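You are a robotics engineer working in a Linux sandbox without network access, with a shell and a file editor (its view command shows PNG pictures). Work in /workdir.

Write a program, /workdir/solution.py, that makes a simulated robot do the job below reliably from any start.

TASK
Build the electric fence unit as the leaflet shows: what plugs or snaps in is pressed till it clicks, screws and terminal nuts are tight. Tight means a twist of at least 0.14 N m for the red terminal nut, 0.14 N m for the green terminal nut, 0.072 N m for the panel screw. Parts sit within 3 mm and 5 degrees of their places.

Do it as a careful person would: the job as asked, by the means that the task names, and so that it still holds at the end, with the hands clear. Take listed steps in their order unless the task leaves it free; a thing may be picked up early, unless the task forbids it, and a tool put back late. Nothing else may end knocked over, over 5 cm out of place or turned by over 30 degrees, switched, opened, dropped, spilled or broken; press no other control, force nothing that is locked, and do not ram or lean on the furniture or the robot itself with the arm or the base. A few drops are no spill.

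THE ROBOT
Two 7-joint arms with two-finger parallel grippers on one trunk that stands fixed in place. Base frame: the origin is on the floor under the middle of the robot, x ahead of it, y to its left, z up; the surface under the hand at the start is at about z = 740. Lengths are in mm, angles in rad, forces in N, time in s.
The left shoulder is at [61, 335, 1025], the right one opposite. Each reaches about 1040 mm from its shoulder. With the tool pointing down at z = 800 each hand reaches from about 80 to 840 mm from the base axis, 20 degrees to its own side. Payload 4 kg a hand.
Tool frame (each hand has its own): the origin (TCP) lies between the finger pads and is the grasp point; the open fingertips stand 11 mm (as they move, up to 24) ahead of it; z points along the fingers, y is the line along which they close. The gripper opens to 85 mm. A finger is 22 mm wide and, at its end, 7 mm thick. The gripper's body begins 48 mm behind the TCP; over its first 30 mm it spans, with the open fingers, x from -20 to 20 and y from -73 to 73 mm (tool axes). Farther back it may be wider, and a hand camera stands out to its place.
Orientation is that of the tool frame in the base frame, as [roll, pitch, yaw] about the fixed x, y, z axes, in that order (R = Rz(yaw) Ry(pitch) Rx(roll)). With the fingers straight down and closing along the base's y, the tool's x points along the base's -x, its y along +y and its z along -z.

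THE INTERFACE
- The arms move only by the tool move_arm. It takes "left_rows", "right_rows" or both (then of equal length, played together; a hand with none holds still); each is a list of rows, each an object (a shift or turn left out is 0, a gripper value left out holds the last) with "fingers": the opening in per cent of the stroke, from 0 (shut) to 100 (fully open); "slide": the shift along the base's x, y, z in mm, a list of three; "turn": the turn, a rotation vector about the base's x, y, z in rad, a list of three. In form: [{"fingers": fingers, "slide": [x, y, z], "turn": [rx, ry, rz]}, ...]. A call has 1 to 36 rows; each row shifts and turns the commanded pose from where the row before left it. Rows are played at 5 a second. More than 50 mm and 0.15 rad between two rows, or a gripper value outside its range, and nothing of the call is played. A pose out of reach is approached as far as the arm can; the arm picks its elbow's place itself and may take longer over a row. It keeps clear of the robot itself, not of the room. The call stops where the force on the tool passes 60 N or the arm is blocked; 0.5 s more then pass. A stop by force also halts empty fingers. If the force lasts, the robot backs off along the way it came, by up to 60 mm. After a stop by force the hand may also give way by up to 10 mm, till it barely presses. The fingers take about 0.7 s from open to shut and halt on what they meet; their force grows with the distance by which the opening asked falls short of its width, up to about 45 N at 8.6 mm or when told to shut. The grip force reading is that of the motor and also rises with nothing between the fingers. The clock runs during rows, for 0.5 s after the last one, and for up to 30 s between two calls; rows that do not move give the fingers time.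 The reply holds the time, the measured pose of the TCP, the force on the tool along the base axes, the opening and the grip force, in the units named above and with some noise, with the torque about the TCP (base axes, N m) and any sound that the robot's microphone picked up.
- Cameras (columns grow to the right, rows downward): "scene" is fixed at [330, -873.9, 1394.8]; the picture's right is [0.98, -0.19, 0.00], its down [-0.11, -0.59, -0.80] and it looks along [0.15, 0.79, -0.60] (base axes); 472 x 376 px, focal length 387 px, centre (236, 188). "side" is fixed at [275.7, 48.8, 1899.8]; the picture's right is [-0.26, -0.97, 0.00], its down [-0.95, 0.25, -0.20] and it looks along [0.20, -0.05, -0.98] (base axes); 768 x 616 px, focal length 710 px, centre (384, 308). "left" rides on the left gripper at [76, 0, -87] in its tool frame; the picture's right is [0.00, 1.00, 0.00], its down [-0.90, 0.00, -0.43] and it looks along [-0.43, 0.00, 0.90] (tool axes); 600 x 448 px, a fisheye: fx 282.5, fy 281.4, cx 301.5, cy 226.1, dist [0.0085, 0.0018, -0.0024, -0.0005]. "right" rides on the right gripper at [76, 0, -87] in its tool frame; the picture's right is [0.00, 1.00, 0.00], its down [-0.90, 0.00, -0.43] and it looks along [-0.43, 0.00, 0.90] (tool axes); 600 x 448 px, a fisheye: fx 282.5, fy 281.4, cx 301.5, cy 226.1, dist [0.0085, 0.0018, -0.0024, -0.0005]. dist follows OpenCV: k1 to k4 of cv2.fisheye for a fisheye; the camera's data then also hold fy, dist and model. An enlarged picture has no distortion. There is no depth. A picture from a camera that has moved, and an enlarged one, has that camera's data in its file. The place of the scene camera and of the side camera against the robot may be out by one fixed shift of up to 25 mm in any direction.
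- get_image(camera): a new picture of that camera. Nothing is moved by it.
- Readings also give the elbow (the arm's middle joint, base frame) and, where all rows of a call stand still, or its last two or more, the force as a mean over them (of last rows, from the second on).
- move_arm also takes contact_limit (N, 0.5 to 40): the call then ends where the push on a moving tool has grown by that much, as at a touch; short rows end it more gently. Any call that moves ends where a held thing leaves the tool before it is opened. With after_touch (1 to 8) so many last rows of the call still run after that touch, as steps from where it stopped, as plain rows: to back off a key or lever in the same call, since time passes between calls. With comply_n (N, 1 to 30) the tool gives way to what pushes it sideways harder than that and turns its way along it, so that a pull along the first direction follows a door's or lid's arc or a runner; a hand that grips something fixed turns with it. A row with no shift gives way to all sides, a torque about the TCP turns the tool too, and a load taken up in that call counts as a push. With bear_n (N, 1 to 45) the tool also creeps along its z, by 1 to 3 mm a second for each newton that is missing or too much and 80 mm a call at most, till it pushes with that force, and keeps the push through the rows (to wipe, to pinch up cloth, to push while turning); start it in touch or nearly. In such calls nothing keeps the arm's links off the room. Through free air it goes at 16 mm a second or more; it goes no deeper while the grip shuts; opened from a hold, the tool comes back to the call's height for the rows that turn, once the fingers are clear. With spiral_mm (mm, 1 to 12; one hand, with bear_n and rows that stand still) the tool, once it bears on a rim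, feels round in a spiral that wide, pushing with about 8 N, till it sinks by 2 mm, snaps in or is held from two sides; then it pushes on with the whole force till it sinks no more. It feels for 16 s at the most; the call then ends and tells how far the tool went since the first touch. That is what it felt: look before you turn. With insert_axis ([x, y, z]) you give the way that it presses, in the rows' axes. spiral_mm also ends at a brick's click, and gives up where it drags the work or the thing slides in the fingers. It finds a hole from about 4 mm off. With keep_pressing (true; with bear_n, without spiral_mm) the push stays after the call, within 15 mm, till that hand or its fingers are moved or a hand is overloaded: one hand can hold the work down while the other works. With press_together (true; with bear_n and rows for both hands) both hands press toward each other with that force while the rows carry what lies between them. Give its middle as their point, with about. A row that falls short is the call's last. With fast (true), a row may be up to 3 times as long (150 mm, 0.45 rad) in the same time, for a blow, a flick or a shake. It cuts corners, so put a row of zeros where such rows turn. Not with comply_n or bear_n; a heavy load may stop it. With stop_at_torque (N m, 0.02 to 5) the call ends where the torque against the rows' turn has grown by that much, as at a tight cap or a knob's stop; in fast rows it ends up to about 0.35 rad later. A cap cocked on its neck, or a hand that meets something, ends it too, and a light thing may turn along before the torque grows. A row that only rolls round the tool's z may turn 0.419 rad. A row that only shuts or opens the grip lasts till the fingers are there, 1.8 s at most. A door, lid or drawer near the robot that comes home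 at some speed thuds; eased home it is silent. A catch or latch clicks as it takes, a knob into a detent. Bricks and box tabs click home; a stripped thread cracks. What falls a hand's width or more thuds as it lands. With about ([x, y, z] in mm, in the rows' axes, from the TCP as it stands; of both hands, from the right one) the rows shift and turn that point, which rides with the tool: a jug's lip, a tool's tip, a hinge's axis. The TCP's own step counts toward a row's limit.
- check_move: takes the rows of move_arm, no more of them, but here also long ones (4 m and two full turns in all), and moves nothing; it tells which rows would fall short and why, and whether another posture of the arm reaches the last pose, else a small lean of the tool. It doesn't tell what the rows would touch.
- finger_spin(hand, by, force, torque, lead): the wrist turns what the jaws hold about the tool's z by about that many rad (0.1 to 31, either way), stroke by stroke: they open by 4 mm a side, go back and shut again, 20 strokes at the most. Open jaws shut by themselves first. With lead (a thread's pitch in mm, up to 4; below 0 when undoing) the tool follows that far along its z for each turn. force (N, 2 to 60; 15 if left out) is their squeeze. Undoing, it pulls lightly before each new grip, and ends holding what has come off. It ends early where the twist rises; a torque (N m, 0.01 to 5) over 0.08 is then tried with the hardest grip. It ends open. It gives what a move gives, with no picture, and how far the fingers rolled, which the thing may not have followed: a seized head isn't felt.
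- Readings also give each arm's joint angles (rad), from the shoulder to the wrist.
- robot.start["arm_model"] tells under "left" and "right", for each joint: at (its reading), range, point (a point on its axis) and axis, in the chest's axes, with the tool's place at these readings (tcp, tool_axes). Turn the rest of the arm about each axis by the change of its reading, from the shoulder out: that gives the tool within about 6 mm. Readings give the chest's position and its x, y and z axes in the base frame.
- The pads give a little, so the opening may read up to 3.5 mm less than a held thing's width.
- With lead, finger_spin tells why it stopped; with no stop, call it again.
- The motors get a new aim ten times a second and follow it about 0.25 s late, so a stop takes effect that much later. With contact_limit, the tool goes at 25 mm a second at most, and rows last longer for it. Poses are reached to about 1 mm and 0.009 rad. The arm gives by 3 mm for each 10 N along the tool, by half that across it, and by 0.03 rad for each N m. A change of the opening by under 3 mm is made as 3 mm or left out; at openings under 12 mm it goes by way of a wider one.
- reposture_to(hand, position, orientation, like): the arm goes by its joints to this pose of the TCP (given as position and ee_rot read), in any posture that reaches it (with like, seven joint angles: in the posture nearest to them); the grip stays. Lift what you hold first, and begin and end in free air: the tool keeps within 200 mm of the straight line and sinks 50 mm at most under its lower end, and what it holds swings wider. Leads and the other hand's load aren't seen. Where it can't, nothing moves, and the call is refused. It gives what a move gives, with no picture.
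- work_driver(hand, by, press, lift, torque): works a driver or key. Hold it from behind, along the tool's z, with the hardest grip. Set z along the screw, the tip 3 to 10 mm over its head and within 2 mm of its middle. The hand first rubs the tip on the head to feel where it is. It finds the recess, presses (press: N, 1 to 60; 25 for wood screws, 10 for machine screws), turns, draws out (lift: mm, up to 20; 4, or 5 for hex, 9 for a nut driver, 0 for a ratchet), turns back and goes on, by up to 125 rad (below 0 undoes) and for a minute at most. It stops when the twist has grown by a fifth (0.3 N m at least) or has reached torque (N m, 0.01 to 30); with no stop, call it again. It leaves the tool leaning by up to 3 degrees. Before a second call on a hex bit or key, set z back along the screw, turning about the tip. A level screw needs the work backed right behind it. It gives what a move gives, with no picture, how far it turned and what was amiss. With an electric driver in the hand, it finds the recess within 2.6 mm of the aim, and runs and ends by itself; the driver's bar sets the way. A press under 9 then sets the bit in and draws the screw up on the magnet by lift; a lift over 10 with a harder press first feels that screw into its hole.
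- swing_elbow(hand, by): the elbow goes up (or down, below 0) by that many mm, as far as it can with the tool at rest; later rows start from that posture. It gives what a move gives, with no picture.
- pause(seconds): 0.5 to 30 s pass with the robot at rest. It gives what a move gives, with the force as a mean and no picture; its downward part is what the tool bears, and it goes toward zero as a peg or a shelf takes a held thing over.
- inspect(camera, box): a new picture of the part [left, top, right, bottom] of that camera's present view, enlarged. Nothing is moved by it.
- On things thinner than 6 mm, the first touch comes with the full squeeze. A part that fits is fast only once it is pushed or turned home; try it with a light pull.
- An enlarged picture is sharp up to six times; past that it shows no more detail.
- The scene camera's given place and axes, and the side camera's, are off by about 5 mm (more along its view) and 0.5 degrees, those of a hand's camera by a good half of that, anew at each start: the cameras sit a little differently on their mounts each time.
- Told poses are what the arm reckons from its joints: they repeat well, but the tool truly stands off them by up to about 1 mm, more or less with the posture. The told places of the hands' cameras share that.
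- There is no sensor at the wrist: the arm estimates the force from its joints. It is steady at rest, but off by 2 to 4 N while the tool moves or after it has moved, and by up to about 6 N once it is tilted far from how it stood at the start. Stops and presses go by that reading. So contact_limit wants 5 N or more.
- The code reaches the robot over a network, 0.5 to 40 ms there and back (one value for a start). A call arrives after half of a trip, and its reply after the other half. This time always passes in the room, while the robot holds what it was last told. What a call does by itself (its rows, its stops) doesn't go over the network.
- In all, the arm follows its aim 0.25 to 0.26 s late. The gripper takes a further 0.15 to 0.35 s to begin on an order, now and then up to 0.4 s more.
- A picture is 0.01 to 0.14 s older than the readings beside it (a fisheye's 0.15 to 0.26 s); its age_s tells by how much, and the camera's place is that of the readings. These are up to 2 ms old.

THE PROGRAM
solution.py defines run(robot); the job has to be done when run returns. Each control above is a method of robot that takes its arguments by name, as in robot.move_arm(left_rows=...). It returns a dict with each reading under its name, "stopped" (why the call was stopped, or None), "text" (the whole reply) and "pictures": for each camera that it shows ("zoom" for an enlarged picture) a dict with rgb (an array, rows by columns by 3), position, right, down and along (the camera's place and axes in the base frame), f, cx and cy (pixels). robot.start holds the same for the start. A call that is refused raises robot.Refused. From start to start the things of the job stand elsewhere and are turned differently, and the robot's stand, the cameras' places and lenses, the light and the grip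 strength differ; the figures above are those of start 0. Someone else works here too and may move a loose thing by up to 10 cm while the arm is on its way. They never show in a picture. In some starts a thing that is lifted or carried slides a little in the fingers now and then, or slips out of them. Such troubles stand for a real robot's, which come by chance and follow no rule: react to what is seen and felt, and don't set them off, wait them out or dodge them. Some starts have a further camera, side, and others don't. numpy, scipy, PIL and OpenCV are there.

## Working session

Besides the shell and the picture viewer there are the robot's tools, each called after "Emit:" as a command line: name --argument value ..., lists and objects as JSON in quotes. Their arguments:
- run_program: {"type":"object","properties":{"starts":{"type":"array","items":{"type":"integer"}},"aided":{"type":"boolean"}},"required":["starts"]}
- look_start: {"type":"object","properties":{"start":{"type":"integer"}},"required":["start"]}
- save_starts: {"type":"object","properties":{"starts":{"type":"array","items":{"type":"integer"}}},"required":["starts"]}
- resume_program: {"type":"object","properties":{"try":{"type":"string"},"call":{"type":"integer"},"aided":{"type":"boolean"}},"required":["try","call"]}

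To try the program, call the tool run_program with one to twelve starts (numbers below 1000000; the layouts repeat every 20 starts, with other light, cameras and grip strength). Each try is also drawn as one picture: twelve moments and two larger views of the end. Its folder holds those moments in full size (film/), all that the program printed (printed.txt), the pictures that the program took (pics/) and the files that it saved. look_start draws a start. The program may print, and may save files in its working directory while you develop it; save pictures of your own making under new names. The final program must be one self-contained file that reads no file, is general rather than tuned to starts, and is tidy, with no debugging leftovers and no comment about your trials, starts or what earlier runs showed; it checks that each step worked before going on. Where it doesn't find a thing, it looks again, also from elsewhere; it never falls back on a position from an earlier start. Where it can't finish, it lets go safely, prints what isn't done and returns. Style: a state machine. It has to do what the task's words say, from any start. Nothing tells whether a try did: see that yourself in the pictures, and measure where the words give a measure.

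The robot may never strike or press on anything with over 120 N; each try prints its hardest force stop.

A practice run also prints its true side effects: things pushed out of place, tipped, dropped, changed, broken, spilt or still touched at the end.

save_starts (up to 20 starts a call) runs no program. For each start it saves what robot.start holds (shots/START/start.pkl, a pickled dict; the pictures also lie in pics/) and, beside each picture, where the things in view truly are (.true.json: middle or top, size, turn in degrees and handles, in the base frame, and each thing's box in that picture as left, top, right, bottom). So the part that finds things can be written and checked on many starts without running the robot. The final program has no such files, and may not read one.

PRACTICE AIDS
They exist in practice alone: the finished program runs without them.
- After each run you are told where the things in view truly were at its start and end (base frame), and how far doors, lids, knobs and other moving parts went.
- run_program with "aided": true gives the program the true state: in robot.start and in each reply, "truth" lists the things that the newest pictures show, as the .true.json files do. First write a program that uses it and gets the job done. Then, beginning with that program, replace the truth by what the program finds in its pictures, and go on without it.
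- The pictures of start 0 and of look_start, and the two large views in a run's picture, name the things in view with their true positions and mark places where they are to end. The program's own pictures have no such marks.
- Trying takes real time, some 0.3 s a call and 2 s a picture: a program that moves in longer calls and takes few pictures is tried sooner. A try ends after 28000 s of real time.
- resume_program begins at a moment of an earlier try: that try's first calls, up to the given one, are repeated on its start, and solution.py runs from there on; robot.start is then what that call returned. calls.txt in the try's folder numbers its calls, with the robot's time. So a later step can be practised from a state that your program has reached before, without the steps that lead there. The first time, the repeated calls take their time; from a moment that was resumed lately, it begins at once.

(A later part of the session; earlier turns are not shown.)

```bash
cd /workdir && sed -n 1,290p src/s80_job*
```

```text
# ----------------------------------------------------------------------------
# The job: a state machine. Each state is a method that returns the next one.
# ----------------------------------------------------------------------------

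LOOKOUTS = ((600, 0), (600, 170), (600, -170), (480, 80), (720, 80))
CALIBRATION_VIEWS = ((290, 0.0, 0.0), (290, 1.3, 0.0), (270, -1.3, -0.1), (250, -2.7, -0.3))
SURVEY_GRID = ((-140, 60), (30, 60), (190, 60), (190, 240), (30, 240), (-140, 240), (-140, 430), (30, 430), (190, 430))
SURVEY_SHIFTS = ((0, 0), (-50, 80), (20, -50), (-90, 20))
SEARCH_GRID = ((-55, -55), (55, -55), (55, 55), (-55, 55))
MOST_SETBACKS = 8
MOST_TAKES = 9
MOST_ALIGNMENTS = 4
SNAP_FORCE = 28


class Progress:
    """How the present step has gone so far."""

    def __init__(self):
        self.setbacks = self.surveys = self.takes = self.alignments = self.spins = self.stalls = 0
        self.failed_grasps = []
        self.in_seat = self.fast = False
        self.turned = 0.0


class Job:
    def __init__(self, robot):
        self.robot = robot
        self.right, self.left = self.hands = Hand(robot, "right"), Hand(robot, "left")
        self.hand = self.left
        self.bench = Bench()
        self.relief = self.bench.relief()
        self.todo = list(STEPS)
        self.progress = Progress()
        self.part = self.plan = None
        self.held = None        # the part's pose in the tool's frame
        self.offset = None      # the pose in which it is to be let go, in its seat's frame
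        self.home = None        # the tool's pose that brings it there
        self.state = self.locate

    def run(self):
        while self.state is not None:
            try:
                #D note('==', self.state.__name__, self.todo[0].kind.name if self.todo else '', job=self)
                self.state = self.state()
            except (Setback, self.robot.Refused) as setback:
                print(f"{self.state.__name__}: {setback}")
                #D note('SETBACK', setback)
                self.progress.setbacks += 1
                self.state = self.recover if self.progress.setbacks < MOST_SETBACKS else self.stop

    # What the states share

    def park(self):
        place = (330, 600 * self.hand.side, TABLE + 300)
        self.hand.fly(tool_pose(place, self.hand.bearing(place) + math.pi), self.relief, STROKE)

    def use(self, hand):
        """Makes this the working hand, with the other one out of its way."""
        if hand is not self.hand:
            self.park()
            self.hand = hand
        return hand

    def hands_in_turn(self):
        return sorted(self.hands, key=lambda hand: hand is not self.hand)

    def use_nearest(self, point):
        """Uses the hand that has a point better within its reach; the working one where they are about equal."""
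        return self.use(min(self.hands, key=lambda hand: np.linalg.norm(point - hand.shoulder) - 60 * (hand is self.hand)))

    def view_housing(self, distance, twist=0.0, lean=0.0):
        hand, housing = self.hand, self.bench.housing
        hand.fly(hand.viewpoint(carry(housing, RIM * UP), distance, twist, (0, lean, 0)), self.relief, STROKE)
        return hand.look(carry(housing, rectangle(200, 270, RIM)))

    def slant_views(self, slant, border):
        """Pictures of the part from one side after another."""
        part, taken = self.part, []
        target = part.middle - 0.35 * part.kind.size[2] * UP * (not part.fallen)
        for hand, T in slant_viewpoints(self.hands_in_turn(), self.bench.relief(part), target, slant):
            if all(np.linalg.norm(turn_between(T, other)) > 0.9 for other in taken):
                if self.use(hand).can_follow(hand.path(hand.pose, T, hand.yaw, hand.winding(T))):
                    hand.fly(T, self.relief, STROKE)
                    taken.append(T)
                    yield hand.look_at(part.kind.model, part.pose, border, self.bench.around(part))

    def find_parent(self, step, load=()):
        """Measures anew where a step's parent is, as the unit has some play in its fixture.
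        Gives its pose, and a close view of the seat."""
        bench, parent = self.bench, step.parent
        T = bench.pose_of(parent)
        blockers = [*load, *((model, at) for model, at in bench.unit() if model is not parent.model)]
        views = [self.hand.look(None, blockers), self.hand.look_at(step.kind.model, T @ step.seat, 25, blockers)]
        useful, model = (views[:1], EMPTY_HOUSING) if parent is HOUSING else (views, parent.model)
        T = search_pose(useful, model, T, (4, 4, 0, 0.02))
        T, share = fit_pose(useful, model, T, (2, 2, 0.5, 0.002, 0.002, 0.01))
        #D note('  parent', (T - bench.pose_of(parent))[:3, 3], round(yaw_of(T) / DEG, 2), round(share, 2)); keep(self, 'parent', views, [(parent.model, T)])
        if share < 0.25:
            raise Setback(f"the {parent.name} is not seen where it should be")
        bench.housing = flat_pose(*(T @ inverse(bench.seat_of(parent)))[:2, 3], TABLE, yaw_of(T))
        return T, views[1].behind([(parent.model, T)])

    def seat_pose(self, step, parent=None):
        if step.parent is None:
            return step.seat
        return (self.bench.pose_of(step.parent) if parent is None else parent) @ step.seat

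    def load(self):
        """Points of the held part, in the tool's frame."""
        return carry(self.held, self.part.kind.model.edge_points(6.0))

    def proud(self):
        """How far the tool still is over where it is to end."""
        return self.hand.position[2] - self.home[2, 3]

    def see_held(self, blockers=()):
        """Measures how the part sits in the fingers. Gives its pose, and the share of its edges that shows there."""
        hand, kind = self.hand, self.part.kind
        hand.go([], rest=1)
        view = hand.look() if kind is PANEL else hand.look_at(kind.model, hand.pose @ self.held, 10, blockers)
        T, share = fit_in_hand(view, kind, view.tool @ self.held)
        #D keep(self, 'held', [view], [(kind.model, T)])
        if share >= 0.3 and not self.plan.grasp.give:
            self.held = inverse(view.tool) @ T
        return T, share

    def beside_seat(self):
        """Whether the held part is seen to have gone down beside its seat."""
        seat, middle = self.seat_pose(self.plan.step), self.part.kind.model.middle
        T, share = self.see_held(self.bench.unit())
        #D note('  beside', carry(T, middle) - carry(seat, middle), round(lean_of(T) / DEG, 1), round(share, 2))
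        return share > 0.45 and (np.linalg.norm((carry(T, middle) - carry(seat, middle))[:2]) > 3 or lean_of(T) > 8 * DEG)

    def let_go(self, T):
        """Opens the fingers, and notes the part as lying at T."""
        self.hand.grip(max(self.hand.opening, self.plan.grasp.width) + OPEN_TO_LEAVE)
        self.held = None
        self.part.pose, self.part.sure = T, False
        self.bench.loose.append(self.part)
        self.relief = self.bench.relief()

    def touch_top(self):
        """Lowers the shut fingertips onto the part in its seat."""
        step = self.todo[0]
        top = carry(self.seat_pose(step), step.kind.model.high[2] * UP)
        options = pushing_poses(self.hands_in_turn(), self.bench.relief(self.part), top)
        if not options:
            raise Setback(f"there is no room for the fingertips on the {step.kind.name}")
        hand, self.home = options[0]
        self.use(hand).fly(shifted(self.home, 25 * UP), self.relief, 0)
        hand.trim(self.home)
        hand.descend(shifted(self.home, -3 * UP), 20, 7)
        #D note('  top felt', round(self.proud(), 1))

    # Getting to know the table

    def locate(self):
        """Finds the housing."""
        hand, views = self.use(self.right), []
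        for place in LOOKOUTS:
            hand.fly(hand.viewpoint(np.array([*place, TABLE]), 450, 0, (0, -0.2, 0)), self.relief, STROKE)
            views.append(hand.look())
            if len(views) > 1:
                T, share = find_white_box(views, EMPTY_HOUSING, (170, 240), RIM)
                #D note('housing', None if T is None else (T[:3, 3], yaw_of(T) / DEG), share); keep(self, 'locate', views, [] if T is None else [(EMPTY_HOUSING, T)])
                if share > 0.45:
                    self.bench.housing = flat_pose(*T[:2, 3], TABLE, yaw_of(T))
                    self.relief = self.bench.relief()
                    return self.calibrate
        print("The housing is not to be seen.")
        return self.stop

    def calibrate(self):
        """Measures, on the housing, how each camera sits on its hand."""
        change = self.progress.setbacks % 4
        for hand in self.hands:
            self.use(hand)
            views = [self.view_housing(distance + 8 * change, (twist + 0.2 * change) * hand.side, lean)
                     for distance, twist, lean in CALIBRATION_VIEWS]
            housing, mount, error = calibrate(views, self.bench.housing)
            #D note('calibrated', housing[:3, 3], yaw_of(housing) / DEG, mount[:3, 3], round(error, 2)); keep(self, 'calib', views, [(HOUSING.model, housing)])
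            if error > 2:
                raise Setback(f"the {hand.name} camera's views of the housing differ by {error:.1f} mm")
            self.bench.housing, hand.mount = housing, mount
        return self.survey

    def survey(self):
        """Looks over the table on both sides of the housing, and notes all that stands there."""
        shift = SURVEY_SHIFTS[self.progress.surveys % len(SURVEY_SHIFTS)]
        self.progress.surveys += 1
        views, wide_views = [], []
        for hand in self.hands_in_turn():
            self.use(hand)
            for x, y in np.add(SURVEY_GRID, shift):
                target = self.bench.housing[:3, 3] + (x, y * hand.side, 0)
                hand.fly(hand.viewpoint(target, 370), self.relief, STROKE)
                views.append(hand.look(box=CLEAR_VIEW))
                wide_views.append(hand.look())
        #D keep(self, 'survey', views + wide_views, None)
        self.bench.take_stock(views, wide_views, [step.kind for step in self.todo])
        self.relief = self.bench.relief()
        return self.choose

    def search(self):
        """Looks for a lost part round the place where it was last seen."""
        place = np.array([*self.part.middle[:2], TABLE])
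        hand, views, count = self.use_nearest(place), [], len(self.bench.loose)
        for x, y in SEARCH_GRID:
            hand.fly(hand.viewpoint(place + (x, y, 0), 320), self.relief, STROKE)
            views.append(hand.look(box=CLEAR_VIEW))
        #D keep(self, 'search', views, None)
        self.bench.find_parts(views, [step.kind for step in self.todo if step.kind is self.part.kind], True)
        self.relief = self.bench.relief()
        return self.choose if len(self.bench.loose) > count and self.progress.setbacks % 2 else self.survey

    # Taking a part

    def choose(self):
        """Picks the part for the next step."""
        if not self.todo:
            return self.stop
        step = self.todo[0]
        parts = [part for part in self.bench.loose if part.kind is step.kind]
        if parts:
            self.part = min(parts, key=lambda part: np.linalg.norm(part.middle - self.seat_pose(step)[:3, 3]))
            return self.sight
        if self.progress.surveys < len(SURVEY_SHIFTS):
            return self.survey
        print(f"No {step.kind.name} is to be seen.")
        return self.stop

    def sight(self):
        """Looks at the part from above, to be sure of its place; and from the sides, where it may have fallen over."""
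        part, kind = self.part, self.part.kind
        hand = self.use_nearest(part.middle)
        hand.fly(hand.viewpoint(part.middle, 200 + 0.7 * kind.size.max()), self.relief, STROKE)
        views = [hand.look_at(kind.model, part.pose, 20, self.bench.around(part))]
        T, score = examine(views, kind, part.pose)
        if kind.headings and score > 0.2 and (score < 0.55 or not part.sure):
            views += itertools.islice(self.slant_views(0.75, 15), 2)
            T, score = settle(views, kind, T)
        #D note('  sight', (T - part.pose)[:3, 3], round(wrap(yaw_of(T) - yaw_of(part.pose)) / DEG, 1), 'lean', round(lean_of(T) / DEG), round(score, 2)); keep(self, 'sight', views, [(kind.model, T)])
        if score < 0.3 + self.bench.doubt(kind, T):
            self.bench.false_leads.append(part)
            raise Setback(f"the {kind.name} is not where it was thought to be")
        part.pose, part.sure = T, True
        self.relief = self.bench.relief()
        return self.orient if kind is RELAY and not part.fallen else self.prepare

    def orient(self):
        """Looks under the relay from the side. From above it is the same at each quarter turn, but its blade is not."""
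        part, evidence = self.part, 0.0
        for view in itertools.islice(self.slant_views(0.38, 8), 3):
            found, _ = fit_pose([view], RELAY.model, part.pose, (1, 1, 1, 0, 0, 0.02), 2.0)
            evidence += blade_evidence(view, found)
            #D note('  blade', round(evidence, 1)); keep(self, 'blade', [view], [(RELAY.model, found)])
            if abs(evidence) > 6:
                break
        if evidence < 0 or evidence == 0 and self.progress.takes % 2:
            part.pose = part.pose @ flat_pose(0, 0, 0, math.pi / 2)
        return self.prepare

    def prepare(self):
        """Chooses the hand and the grasp; in a tight place, with less caution towards things that it cannot make out."""
        part, progress = self.part, self.progress
        if progress.takes >= MOST_TAKES:
            print(f"The {part.kind.name} does not go to its seat.")
            return self.stop

        def dislike(plan):
            return 0.5 * (plan.hand is not self.hand) + 2 * progress.failed_grasps.count(plan.grasp)

        for caution, thorough in ((1, False), (0.6, False), (0.6, True), (0, True))[:3 + (progress.setbacks > 1)]:
            for plan in Planner(self.hands, self.bench, part, caution, thorough).plans(self.todo[0], dislike):
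                if self.use(plan.hand).can_follow(plan.route()):
                    self.plan, self.offset = plan, inverse(self.seat_pose(plan.step)) @ plan.goal
                    #D note('  plan', plan.hand.name, 'direct' if plan.step.parent else f'via {plan.goal[:2, 3]} tilt {lean_of(plan.goal) / DEG:.0f}', 'cost', round(plan.cost, 1), 'grasp', round(plan.grasp.cost, 1), plan.grasp.width, 'lean', yaw_and_lean(plan.start @ plan.grasp.tool)[1] / DEG, yaw_and_lean(plan.goal @ plan.grasp.tool)[1] / DEG)
                    return self.approach
                #D note('  cannot follow', plan.hand.name, round(plan.cost, 1))
        raise Setback(f"no hand can take the {part.kind.name} to its seat")

    def approach(self):
        """Brings the open fingers over the part, looks once more, and lowers them round it."""
        hand, part, plan, kind = self.hand, self.part, self.plan, self.part.kind
        if kind is PANEL:
            view = self.view_housing(290, hand.twist(plan.goal @ plan.grasp.tool))
            T, share = fit_pose([view.behind([(PANEL.model, part.pose)])], HOUSING.model, self.bench.housing, (2, 2, 0.5, 0.002, 0.002, 0.01), 2.0)
            self.bench.housing = T if share > 0.4 else self.bench.housing
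        tool = plan.start @ plan.grasp.tool
```

```bash
cd /workdir && sed -n 290,570p src/s80_job*
```

```text
        tool = plan.start @ plan.grasp.tool
        top = carry(part.pose, kind.model.corners)[:, 2].max()
        hover = shifted(tool, (top + 30 + tip_length(plan.grasp.width) - tool[2, 3]) * UP)
        hand.fly(hover, self.relief, plan.grasp.width + OPEN_TO_TAKE)
        view = hand.look_at(kind.model, part.pose, 15, self.bench.around(part))
        shown = view.open_to(carry(part.pose, kind.model.corners)).mean()
        if shown > 0.5:
            T, score = examine([view], kind, plan.start, 3.0)
            #D note('  hover', (T - plan.start)[:3, 3], round(wrap(yaw_of(T) - yaw_of(plan.start)) / DEG, 1), round(score, 2)); keep(self, 'hover', [view], [(kind.model, T)])
            if score < 0.28:
                raise Setback(f"the {kind.name} is no longer where it was")
            plan.start = slid_to(plan.start, T, kind.model.middle)
            tool = plan.start @ plan.grasp.tool
        #D else: note('  hidden', round(shown, 2)); keep(self, 'hidden', [view], [(kind.model, plan.start)])
        hand.trim(tool)
        if not hand.descend(tool, 6) and hand.position[2] > tool[2, 3] + 2:
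            self.progress.failed_grasps.append(plan.grasp)
            raise Setback(f"the fingers met something beside the {kind.name}")
        return self.take

    def take(self):
        """Shuts the fingers on the part and lifts it."""
        hand, plan, progress = self.hand, self.plan, self.progress
        if not plan.grasp.fits(hand.grip(0)):
            progress.failed_grasps.append(plan.grasp)
            raise Setback(f"the fingers shut to {hand.opening:.1f} mm on the {self.part.kind.name}")
        self.held = inverse(hand.pose) @ plan.start
        self.bench.loose.remove(self.part)
        self.relief = self.bench.relief()
        progress.takes += 1
        progress.alignments = 0
        hand.rise(20, 8)
        return self.carry

    # Fitting it

    def carry(self):
        """Brings the part over its seat."""
        hand, step = self.hand, self.plan.step
        hover = shifted(self.seat_pose(step) @ self.offset @ inverse(self.held), (step.hover - self.offset[2, 3]) * UP)
        hand.fly(hover, self.relief, load=self.load())
        if not hand.descend(hover):
            raise Setback(f"the hand was stopped over the {step.kind.name}'s seat: {hand.reply['stopped']}")
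        return self.align

    def align(self):
        """Measures how the part sits in the fingers and where its seat is, and lines the two up."""
        hand, step, kind = self.hand, self.plan.step, self.part.kind
        self.progress.alignments += 1
        T, share = self.see_held()
        if not self.plan.grasp.fits(hand.opening) or (share < 0.3 and step.parent is not None):
            raise Setback(f"the {kind.name} is not seen in the fingers")
        parent = None if step.parent is None or kind is PANEL else self.find_parent(step, [(kind.model, T)])[0]
        self.home = self.seat_pose(step, parent) @ self.offset @ inverse(self.held)
        hand.trim(self.home)
        return self.insert

    def insert(self):
        """Lowers the part till it touches, and presses it home. Where that has failed before, it feels for the seat."""
        hand, step, progress = self.hand, self.plan.step, self.progress
        early = self.offset[2, 3]
        drops_in, brink = early > step.let_go[0] + 1, step.entry - early
        hand.clicks = 0
        untouched = hand.descend(shifted(self.home, (0 if drops_in else -3) * UP), brink + 7, 7)
        #D note('  touch', round(self.proud(), 1), untouched)
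        if not self.plan.grasp.fits(hand.opening):
            raise Setback(f"the {step.kind.name} has left the fingers")
        if step.parent is None or (drops_in and untouched):
            return self.release
        if self.proud() > brink + 3:
            return self.withdraw

        def on_brink():
            return not hand.clicks and self.proud() > max(brink - 3, 3)

        force = 18 if step.snaps else 6 if step.thread else 12
        hand.press(force)
        #D note('  pressed', 0, round(self.proud(), 1), hand.clicks, hand.position - self.home[:3, 3])
        for spiral in (2.5, 5.0)[:progress.alignments - 1]:
            if on_brink():
                hand.press(max(force, 10), spiral_mm=spiral)
                hand.press(force)
                #D note('  pressed', spiral, round(self.proud(), 1), hand.clicks, hand.position - self.home[:3, 3])
        for force in (SNAP_FORCE, SNAP_FORCE + 8) if step.snaps else ():
            if not hand.clicks and not on_brink():
                hand.press(force)
                #D note('  pressed', force, round(self.proud(), 1), hand.clicks, hand.position - self.home[:3, 3])
        progress.fast = step.snaps and hand.clicks > 0
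        if not progress.fast and (self.proud() > 3 or (step.snaps or progress.alignments > 1) and self.beside_seat()):
            return self.withdraw
        if drops_in and self.proud() < -1:
            hand.rise(-self.proud())
        return self.release

    def withdraw(self):
        """Lifts a part that has not gone in, to line it up anew."""
        step, progress = self.plan.step, self.progress
        self.hand.rise(max(step.hover - self.offset[2, 3] - self.proud(), 5), 8)
        if progress.alignments < MOST_ALIGNMENTS:
            return self.align
        progress.failed_grasps.append(self.plan.grasp)
        raise Setback(f"the {step.kind.name} does not go into its seat")

    def release(self):
        """Lets go and draws the fingers straight up."""
        step = self.plan.step
        self.let_go(self.seat_pose(step))
        self.progress.in_seat = step.parent is not None
        self.hand.rise(step.hover + 5, 12)
        return self.secure if self.progress.in_seat else self.sight

    def secure(self):
        """Chooses what the part in its seat still needs."""
        step = self.todo[0]
        if self.progress.fast or not (step.snaps or step.thread):
            return self.verify
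        return self.push if step.snaps else self.tighten

    def push(self):
        """Presses a part that has not clicked with the shut fingertips; takes it anew if it does not go home."""
        self.touch_top()
        hand, progress = self.hand, self.progress
        hand.clicks = 0
        if self.proud() < self.todo[0].entry + 2:
            hand.press(SNAP_FORCE + 6)
        proud = self.proud()
        #D note('  pushed', round(proud, 1), hand.clicks)
        progress.fast = progress.in_seat = hand.clicks > 0 or abs(proud) < 1.5
        hand.rise(30, 10)
        if progress.fast:
            return self.verify
        self.part.pose = shifted(self.part.pose, proud * UP)
        return self.prepare

    def tighten(self):
        """Brings the hand that can stand straightest over a screw or a nut there."""
        step = self.todo[0]
        grip = step.kind.grips[0]

        def tool_over(hand, parent=None):
            point = carry(self.seat_pose(step, parent), grip.point)
            T = tool_pose(point + (tip_length(grip.width) - grip.depths[0]) * UP, hand.bearing(point) + math.pi)
            return hand.within_reach(T, point, (REACH[0], REACH[1] - 3))

        hand = self.use(min(self.hands_in_turn(), key=lambda hand: round(np.linalg.norm(yaw_and_lean(tool_over(hand))[1]) / 0.02)))
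        hand.fly(shifted(tool_over(hand), 45 * UP), self.relief, grip.width + OPEN_TO_TAKE)
        self.home = tool_over(hand, self.find_parent(step)[0])
        return self.straddle

    def straddle(self):
        """Shuts the fingers on the screw or the nut. A screw's head is so low that they must all but touch the panel."""
        hand, step, progress = self.hand, self.todo[0], self.progress
        hand.trim(self.home)
        if step.kind is SCREW:
            if hand.descend(shifted(self.home, -3 * UP), 10, 6) or self.proud() > 4.5:
                raise Setback("the fingers do not reach the panel beside the screw")
            #D note('  panel felt', round(self.proud(), 1))
            hand.rise(1 if progress.turned else 4)
        elif not hand.descend(shifted(self.home, step.thread.left_after(progress.turned) * UP), 6):
            raise Setback(f"the fingers met something beside the {step.kind.name}")
        if not -3.5 < hand.grip(0) - step.kind.grips[0].width < 2.5:
            progress.in_seat = hand.opening > 2
            raise Setback(f"the fingers shut to {hand.opening:.1f} mm on the {step.kind.name}")
        if not progress.turned:
            hand.press(6)
        return self.turn

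    def turn(self):
        """Runs it down its thread for a while. It is tight once it holds the twist without turning on. Where the
        fingers slip on it short of the full twist, four fifths of that will do."""
        hand, step, progress = self.hand, self.todo[0], self.progress
        thread = step.thread
        torque = thread.torque * (1 if progress.stalls < 2 and progress.turned < 1.15 * thread.angle else 0.82)
        lead = 0.05 if step.kind is SCREW and progress.turned else np.clip(thread.left_after(progress.turned) / 3, 0.05, thread.pitch)
        reply = hand.spin(by=19, force=20, torque=torque, lead=float(lead))
        stalled = "twist" in str(reply["stopped"])
        progress.turned += max(reply["fingers rolled"], 0.01)
        progress.stalls += stalled
        progress.spins += 1
        #D note('  spin', round(torque, 3), reply['fingers rolled'], round(progress.turned, 1), 'over home', round(self.proud(), 1), reply['stopped'])
        above = shifted(self.home, 18 * UP)
        hand.grip(step.kind.grips[0].width + OPEN_TO_TAKE)
        hand.go(hand.path(hand.pose, above, hand.yaw, hand.winding(above)))
        hand.raise_elbow()
        if stalled and reply["fingers rolled"] < 0.15:
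            return self.gauge
        if progress.spins % 8:
            return self.straddle
        progress.turned *= progress.stalls > 0
        raise Setback(f"the {step.kind.name} is not yet tight")

    def gauge(self):
        """Feels whether a screw or a nut that has come tight early is all the way down."""
        step = self.todo[0]
        if self.progress.turned < 0.7 * step.thread.angle:
            self.touch_top()
            if self.proud() > 2:
                raise Setback(f"the {step.kind.name} is stuck short of its seat")
        self.hand.rise(25)
        self.progress.fast = True
        return self.verify

    def verify(self):
        """Looks whether the part sits in its seat; from other sides too, where that is not plain."""
        hand, step, part, progress = self.hand, self.todo[0], self.part, self.progress
        model, spin = part.kind.model, 0.05 if part.kind.symmetry else 0
        for twist in (np.clip(hand.twist(hand.pose), -2.6, 2.6), 0.7, -0.7):
            if part.kind is PANEL:
                parent, view = None, self.view_housing(300, twist)
            else:
                hand.fly(hand.viewpoint(part.middle, 170 + part.kind.size.max(), twist, aside=0.42), self.relief, STROKE)
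                parent, view = self.find_parent(step)
            seat = self.seat_pose(step, parent)
            T = search_pose([view], model, seat, (5, 5, 0, spin))
            T, share = fit_pose([view], model, T, (2, 2, 3 if part.kind.size.max() > 40 else 0.01, 0.01, 0.01, spin))
            #D note('  verify', part.kind.name, (T - seat)[:3, 3], turn_between(seat, T) / DEG, round(share, 2)); keep(self, 'verify', [view], [(model, T)])
            if share > 0.35 if progress.fast else share > 0.55 and np.linalg.norm((T - seat)[:3, 3]) < 3.2:
                self.bench.loose.remove(part)
                self.bench.fitted.append((part.kind, self.bench.seat_of(step.parent) @ step.seat))
                self.todo.pop(0)
                self.progress = Progress()
                return self.choose
        progress.in_seat = progress.fast = False
        if share < 0.45:
            raise Setback(f"the {part.kind.name} is not seen in its seat")
        part.pose = T
        return self.prepare

    # When things go wrong

    def recover(self):
        """Gets the hand free and clear, and goes back to what is known."""
        hand, part = self.hand, self.part
        if any(hand.mount is NOMINAL_MOUNT for hand in self.hands):
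            return self.locate
        hand.play([], rest=4)
        if self.held is not None and hand.opening > 2:
            return self.put_back
        if self.held is not None:
            self.let_go(hand.pose @ self.held)
        elif self.plan is not None and hand.opening < self.plan.grasp.width + 3:
            hand.grip(self.plan.grasp.width + OPEN_TO_LEAVE)
        if hand.position[2] < TABLE + 200:
            hand.back_off(50)
        if self.progress.in_seat:
            return self.secure
        if part not in self.bench.loose:
            return self.survey
        self.bench.loose.remove(part)
        return self.search

    def put_back(self):
        """Sets the held part down where it came from."""
        hand, plan = self.hand, self.plan
        goal = plan.start @ plan.grasp.tool
        hand.fly(shifted(goal, 25 * UP), self.relief, load=self.load())
        hand.trim(goal)
        hand.descend(shifted(goal, -2 * UP), 15, 7)
        self.let_go(plan.start)
        hand.rise(30, 12)
        return self.sight

    def stop(self):
        """Sets down what is still held, takes the hands clear, and says what is not done."""
        hand = self.hand
        try:
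            if self.held is not None:
                hand.descend(shifted(hand.pose, (TABLE + 15 - hand.position[2]) * UP))
                self.let_go(hand.pose @ self.held)
            self.park()
        except (Setback, self.robot.Refused) as setback:
            print(f"stop: {setback}")
        if self.todo:
            print("Not fitted: " + ", ".join(step.kind.name for step in self.todo) + ".")
        else:
            print("The fence unit is built.")


def run(robot):
    Job(robot).run()
```

```bash
cd /workdir; ls dev; cat dev/drops.py; cat dev/ldrop.py; cat dev/build.py; cat dev/dbg.py
```

```text
build.py
dbg.py
drops.py
dv.py
ed.py
fh2.py
fh3.py
fit_housing.py
found20.pk
found21.pk
found22.pk
found23.pk
found24.pk
found25.pk
found26.pk
found27.pk
found28.pk
found29.pk
found30.pk
found33.pk
found34.pk
found35.pk
found36.pk
found39.pk
found46.pk
found47.pk
found48.pk
found49.pk
found51.pk
found52.pk
found57.pk
found61.pk
found62.pk
fp.py
fp2.py
fparts.py
gripview.py
kinds.py
ldrop.py
lg
lib0.py
lst.py
mont.py
mounts.pk
ortho.py
pfit.py
pfit2.py
sumlog.py
survey_only.py
sv.py
t1.py
t2.py
t3.py
t4.py
t5.py
tcol.py
tfind.py
tpar.py
tplan.py
tri.py
tstock.py
v1.py
x1.py
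x10.py
x2.py
x3.py
x4.py
x5.py
x6.py
x7.py
x8.py
x9.py
xl.py
y1.py
y2.py
z1.py
# deliberate drops, to practise the recovery
MODES = {(590, -50): 'panel', (540, -50): 'panel', (540, 0): 0, (640, 50): 2, (690, 50): 4, (640, 100): 6,
         (690, -50): 'T1', (590, 100): 'T1', (540, 150): 'T2', (640, 150): 'T2'}
LIMIT = 1350
_X = dict(mode=None, truth={})
_choose, _carry, _search, _look = Job.choose, Job.carry, Job.search, Hand.look
def choose(self):
    if _X['mode'] is None:
        c = self.bench.housing[:2, 3]
        _X['mode'] = m = MODES[min(MODES, key=lambda k: np.linalg.norm(c - k))]
        _X['rng'] = np.random.default_rng(int(abs(c[0] * 1000)))
        rng = _X['rng']
        if m in ('panel', 'T2'):
            rest = [self.todo[9:][i] for i in rng.permutation(11)]
            self.todo = [self.todo[8]] + rest
        elif m == 'T1':
            first = [self.todo[i] for i in ((3, 6, 5, 7, 4, 0, 1, 2, 8) if c[1] < 0 else (0, 1, 2, 3, 7, 5, 6, 4, 8))]
            self.todo = first
        else:
            self.todo = [s for s in self.todo[:9] if m > 3 or s.parent is not BOARD]
        note('MODE', m)
    if _D['t'] > LIMIT: return None
    return _choose(self)
def _inside(job, p, more): 
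    q = carry(inverse(job.bench.housing), p); return abs(q[0]) < 85 + more and abs(q[1]) < 120 + more
def carry_(self):
    m, rng, hand, step = _X['mode'], _X['rng'], self.hand, self.todo[0]
    n = STEPS.index(step); over = m not in ('T1', 'T2', 'T') and (m != 'M' or rng.random() < 0.6)
    if self.progress.takes > 1 or (m in ('panel', 'T2') and n == 8) or (isinstance(m, int) and n < m): return _carry(self)
    go = hand.go; mid = carry(self.held, self.part.kind.model.middle); early = not over and rng.random() < 0.3
    def drop(poses, i):
        rows = hand.rows(poses[:i + 1]); rows[max(i - 1, 0)]['fingers'] = float(min(100, (hand.opening + 14) / 0.85))
        hand.read(self.robot.move_arm(**{hand.name + '_rows': rows})); hand.play([], rest=3); hand.grip(0)
        _X['drop'] = hand.pose @ self.held; _X['over'] = over
        note('DROP', self.part.kind.name, carry(inverse(self.bench.housing), carry(hand.pose, mid)), 'over' if over else 'table')
        raise Setback('dropped')
    def go2(poses, opening=None, **o):
        if 'rest' not in o:
            if early: drop(poses, int(rng.integers(len(poses))))
            return go(poses, opening, **o)
        if over and rng.random() < 0.3:
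            go(poses, opening, **o); drop([shifted(hand.pose, (*rng.normal(0, 1, 2), -3))], 0)
        ok = [i for i, T in enumerate(poses) if _inside(self, carry(T, mid), (0 if n != 8 else 60) if over else 15) == over]
        drop(poses, int(rng.choice(ok)) if ok else 0)
    hand.go = go2
    try: return _carry(self)
    finally: del hand.go
def _truth(job):
    t = job.robot.get_image(camera='scene').get('truth') or []
    t2 = job.robot.get_image(camera=job.hand.name).get('truth') or []
    t, t2 = (x.get('things', x) if isinstance(x, dict) else x for x in (t, t2))
    return list({(x['name'], *x['centre']): x for x in [*t, *t2]}.values())
_NAMES = {'panel': 'unit panel', 'red rocker': 'rocker', 'black rocker': 'rocker'}
def _where(job):
    kind = job.part.kind; known = [carry(T, mdl.middle) for mdl, T in job.bench.placed() if mdl.high[2] == kind.model.high[2]] + _X.setdefault('gone', [])
    c = [x for x in _truth(job) if _NAMES.get(kind.name, kind.name) in x['name'] and all(np.linalg.norm(np.array(x['centre']) - k) > 5 for k in known)]
    return min(c, key=lambda x: np.linalg.norm(np.array(x['centre']) - _X['drop'][:3, 3])) if c else None
def search(self):
    if 'drop' not in _X: return _search(self)
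    true = _where(self); note('TRUTH', true and (carry(inverse(self.bench.housing), true['centre']), true['centre'], true['yaw'], true['tilt']))
    if not _X['over'] or CLOSED:
        del _X['drop']; return _search(self)
    place = np.array([*self.part.middle[:2], TABLE]); kind = self.part.kind; b = self.bench
    hand = self.use_nearest(place); sets = {}; n0 = _D['n']
    for name, centre, dist in (('dsearch', place, 320), ('dunit', carry(b.housing, 50 * UP), 280)):
        views = []
        for x, y in SEARCH_GRID:
            hand.fly(hand.viewpoint(centre + (x, y, 0), dist), self.relief, STROKE); views.append(hand.look(box=CLEAR_VIEW))
        keep(self, name, views, b.placed())
    true = _where(self)
    if true and true['centre'][2] > 700:
        _X['gone'].append(np.array(true['centre'], float))
        part = self.part; part.pose = shifted(np.eye(4), np.array(true['centre']) - kind.model.middle)
        try:
            hand = self.use_nearest(part.middle)
            hand.fly(hand.viewpoint(part.middle, 200 + 0.7 * kind.size.max()), self.relief, STROKE)
            views = [hand.look_at(kind.model, part.pose, 20)]
            for slant in (0.75, 1.05):
                if len(views) < 3: views += itertools.islice(self.slant_views(slant, 20), 2)
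            keep(self, 'dsight', views, b.placed())
        except Setback as e: note('views failed', e)
    pickle.dump(dict(kind=kind.name, drop=_X.pop('drop'), true=true, first=n0 + 1, last=_D['n'], state=_state(self)), open(f'drop_{n0 + 1:03d}.pk', 'wb'))
    self.todo.pop(0); self.progress = Progress(); self.plan = None
    return self.choose
CLOSED = False
carry_.__name__ = 'carry'
Job.choose, Job.carry, Job.search = choose, carry_, search
from dv import *
def drops(runs=('029_start100','029_start103','029_start105','029_start82','029_start66','029_start72')):
    out=[]
    for r in runs:
        for f in sorted(glob.glob(f'/workdir/runs/{r}/drop_*.pk')):
            d=pickle.load(open(f,'rb')); d['run']=r; out.append(d)
    return out
def dviews(d,name):
    out=[]
    for n in range(d['first'],d['last']+1):
        g=glob.glob(f"/workdir/runs/{d['run']}/v{n:03d}_{name}_*")
        if g: out.append(lv(g[0]))
    return out
def dbench(d):
    st=d['state']; b=Bench(); b.housing,b.rack,b.table,b.unknown,b.clutter=st['housing'],st['rack'],st['table'],st['unknown'],st['clutter']
    b.fitted=[(KINDS[n],T) for n,T in st['fitted']]; b.loose=[Part(KINDS[n],T,s) for n,T,s in st['loose']]; return b
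if __name__=='__main__':
    D=drops(); vs=[]
    for i,d in enumerate(D):
        t=d['true']; H=d['state']['housing']
        print(i,d['run'][9:],d['kind'],'drop',carry(inverse(H),d['drop'][:3,3]).round(),'true',t and (carry(inverse(H),t['centre']).round(),t['yaw'],t['tilt']),len(dviews(d,'dsight')))
"""build.py [-d] [-r STATEFILE NSTEPS] [tails]: -d enables the '#D ' lines and adds dev/dbg.py"""
import sys,glob,re,base64,os
args=sys.argv[1:]; dbg='-d' in args; args=[a for a in args if a!='-d']; tail=''
if '-r' in args:
    i=args.index('-r'); f=glob.glob(args[i+1])[0]; n=int(args[i+2]); del args[i:i+3]; dbg=True
    tail=f"\nRESUME = {base64.b64encode(open(f,'rb').read())!r}\nRESUME_STEPS = {n}\n"
    t=float(os.path.basename(f).split('_')[1]); calls=[l.split() for l in open(os.path.dirname(f)+'/calls.txt')]
    print('resume at call',[c[0] for c in calls if c[-1] in('move_arm','swing_elbow') and float(c[1])<=t+0.06][-1])
mods=sorted(glob.glob('/workdir/src/s*.py'))
src='\n\n'.join(open(f).read().strip('\n')+'\n' for f in mods)
src=re.sub(r'(?m)^( *)#D ',r'\1',src) if dbg else re.sub(r'(?m)^ *#D .*\n','',src)
if '-f' in args: args.remove('-f'); src+='\nFAST = 1\n'
for t in (['dbg'] if dbg else [])+args: src+='\n\n'+open(f'/workdir/dev/{t}.py').read()
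src+=tail
open('/workdir/solution.py','w').write(src); compile(src,'solution.py','exec'); print(len(src.splitlines()),'lines')
import pickle, time as _time, traceback, base64, zlib
np.set_printoptions(precision=2, suppress=True, linewidth=200)
_D = dict(t=0.0, n=0, t0=_time.time())
def _log(*a):
    with open('log.txt', 'a') as f: print(*a, file=f)
def _state(job):
    b = job.bench
    return dict(housing=b.housing, fitted=[(k.name, T) for k, T in b.fitted], loose=[(p.kind.name, p.pose, p.sure) for p in b.loose], rack=b.rack,
                table=b.table, unknown=b.unknown, clutter=b.clutter, todo=len(job.todo), hand=job.hand.name, t=_D['t'], hands={h.name: (h.mount, h.table_rgb, h.shoulder) for h in job.hands})
def note(*a, job=None):
    _log(f"{_D['t']:.0f}", *a, *([f'[real {_time.time()-_D["t0"]:.0f} cpu {_time.process_time():.0f} MB {__import__("resource").getrusage(0).ru_maxrss//1024}]'] if job and a[1] == 'choose' else []))
    if job is not None and a[1] == 'choose':
        open(f"state_{_D['t']:06.1f}_{len(STEPS)-len(job.todo):02d}.z", 'wb').write(zlib.compress(pickle.dumps(_state(job))))
def trace(h, r):
    _D['t'] = r.get('time', _D['t'])
    extra = {k: v for k, v in r.items() if v is not None and not k.startswith(('left_', 'right_', 'chest', 'arm_')) and k not in ('text', 'pictures', 'time') and 'joints allow' not in k}
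    _log(f"      ~{_D['t']:.1f}", h.name[0], h.position.round(1), 'F', h.force, 'w', h.opening, 'tw', round(h.twist(h.pose), 1), 'q', np.array(r[h.name + '_joint angles']).round(1), extra or '')
def keep(job, name, views, items):
    for v in views if job.todo else ():
        _D['n'] += 1
        f = f"v{_D['n']:03d}_{name}_{job.todo[0].kind.name.replace(' ', '')}"
        pickle.dump(dict(jpg=cv2.imencode('.jpg', v.image.rgb, [1, 96])[1], lens=vars(v.lens), tool=v.tool, camera=v.camera, table_rgb=v.image.table_rgb, opening=job.hand.opening,
                         items=[(_name(m), T) for m, T in items or []], blockers=[(_name(m), T) for m, T in v.blockers], held=job.held), open(f + '.vw', 'wb'))
def _kinds(): return {k.name: k for k in globals().values() if isinstance(k, Kind)}
def _name(m):
    for k in _kinds().values():
        if k.model is m: return k.name
    return 'rack' if m is RACK else 'empty' if m is EMPTY_HOUSING else 'fingers'
RESUME = None
import os
if 'FAST' in globals():
    def tighten(self):
        self.progress.fast = True; return self.verify
    Job.tighten = tighten
    MOST_SETBACKS = 5
    _stop = Job.stop
    def stop(self):
        if len(self.todo) > 1 and self.todo[0].kind not in (PANEL, BOARD) and self.held is None and self.bench.housing is not None:
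            note('SKIPPED', self.todo.pop(0).kind.name); self.progress = Progress()
            return self.choose
        return _stop(self)
    Job.stop = stop
def run(robot):
    try:
        if RESUME is None: return Job(robot).run()
        st = pickle.loads(zlib.decompress(base64.b64decode(RESUME))); K = _kinds()
        class R:
            def __init__(s): s.start = dict(robot.start); s.start.setdefault('arm_model', {n: {'point': [None, v[2] - np.array(robot.start['chest position'])]} for n, v in st['hands'].items()})
            def __getattr__(s, k): return getattr(robot, k)
        job = Job(R()); b = job.bench
        b.housing, b.rack, b.table, b.unknown = st['housing'], st['rack'], st['table'], st['unknown']
        b.clutter = st.get('clutter', b.unknown > TABLE)
        b.fitted = [(K[n], T) for n, T in st['fitted']]
        for n, T, known in st['loose']: b.loose.append(Part(K[n], T, known))
        for h in job.hands:
            h.mount, h.table_rgb, _ = st['hands'][h.name]
            if h.name == st['hand']: job.hand = h
        job.todo = job.todo[len(STEPS) - st['todo']:][:RESUME_STEPS]; job.relief = b.relief(); job.state = job.choose; job.run()
    except Exception:
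        _log(traceback.format_exc()); raise
```

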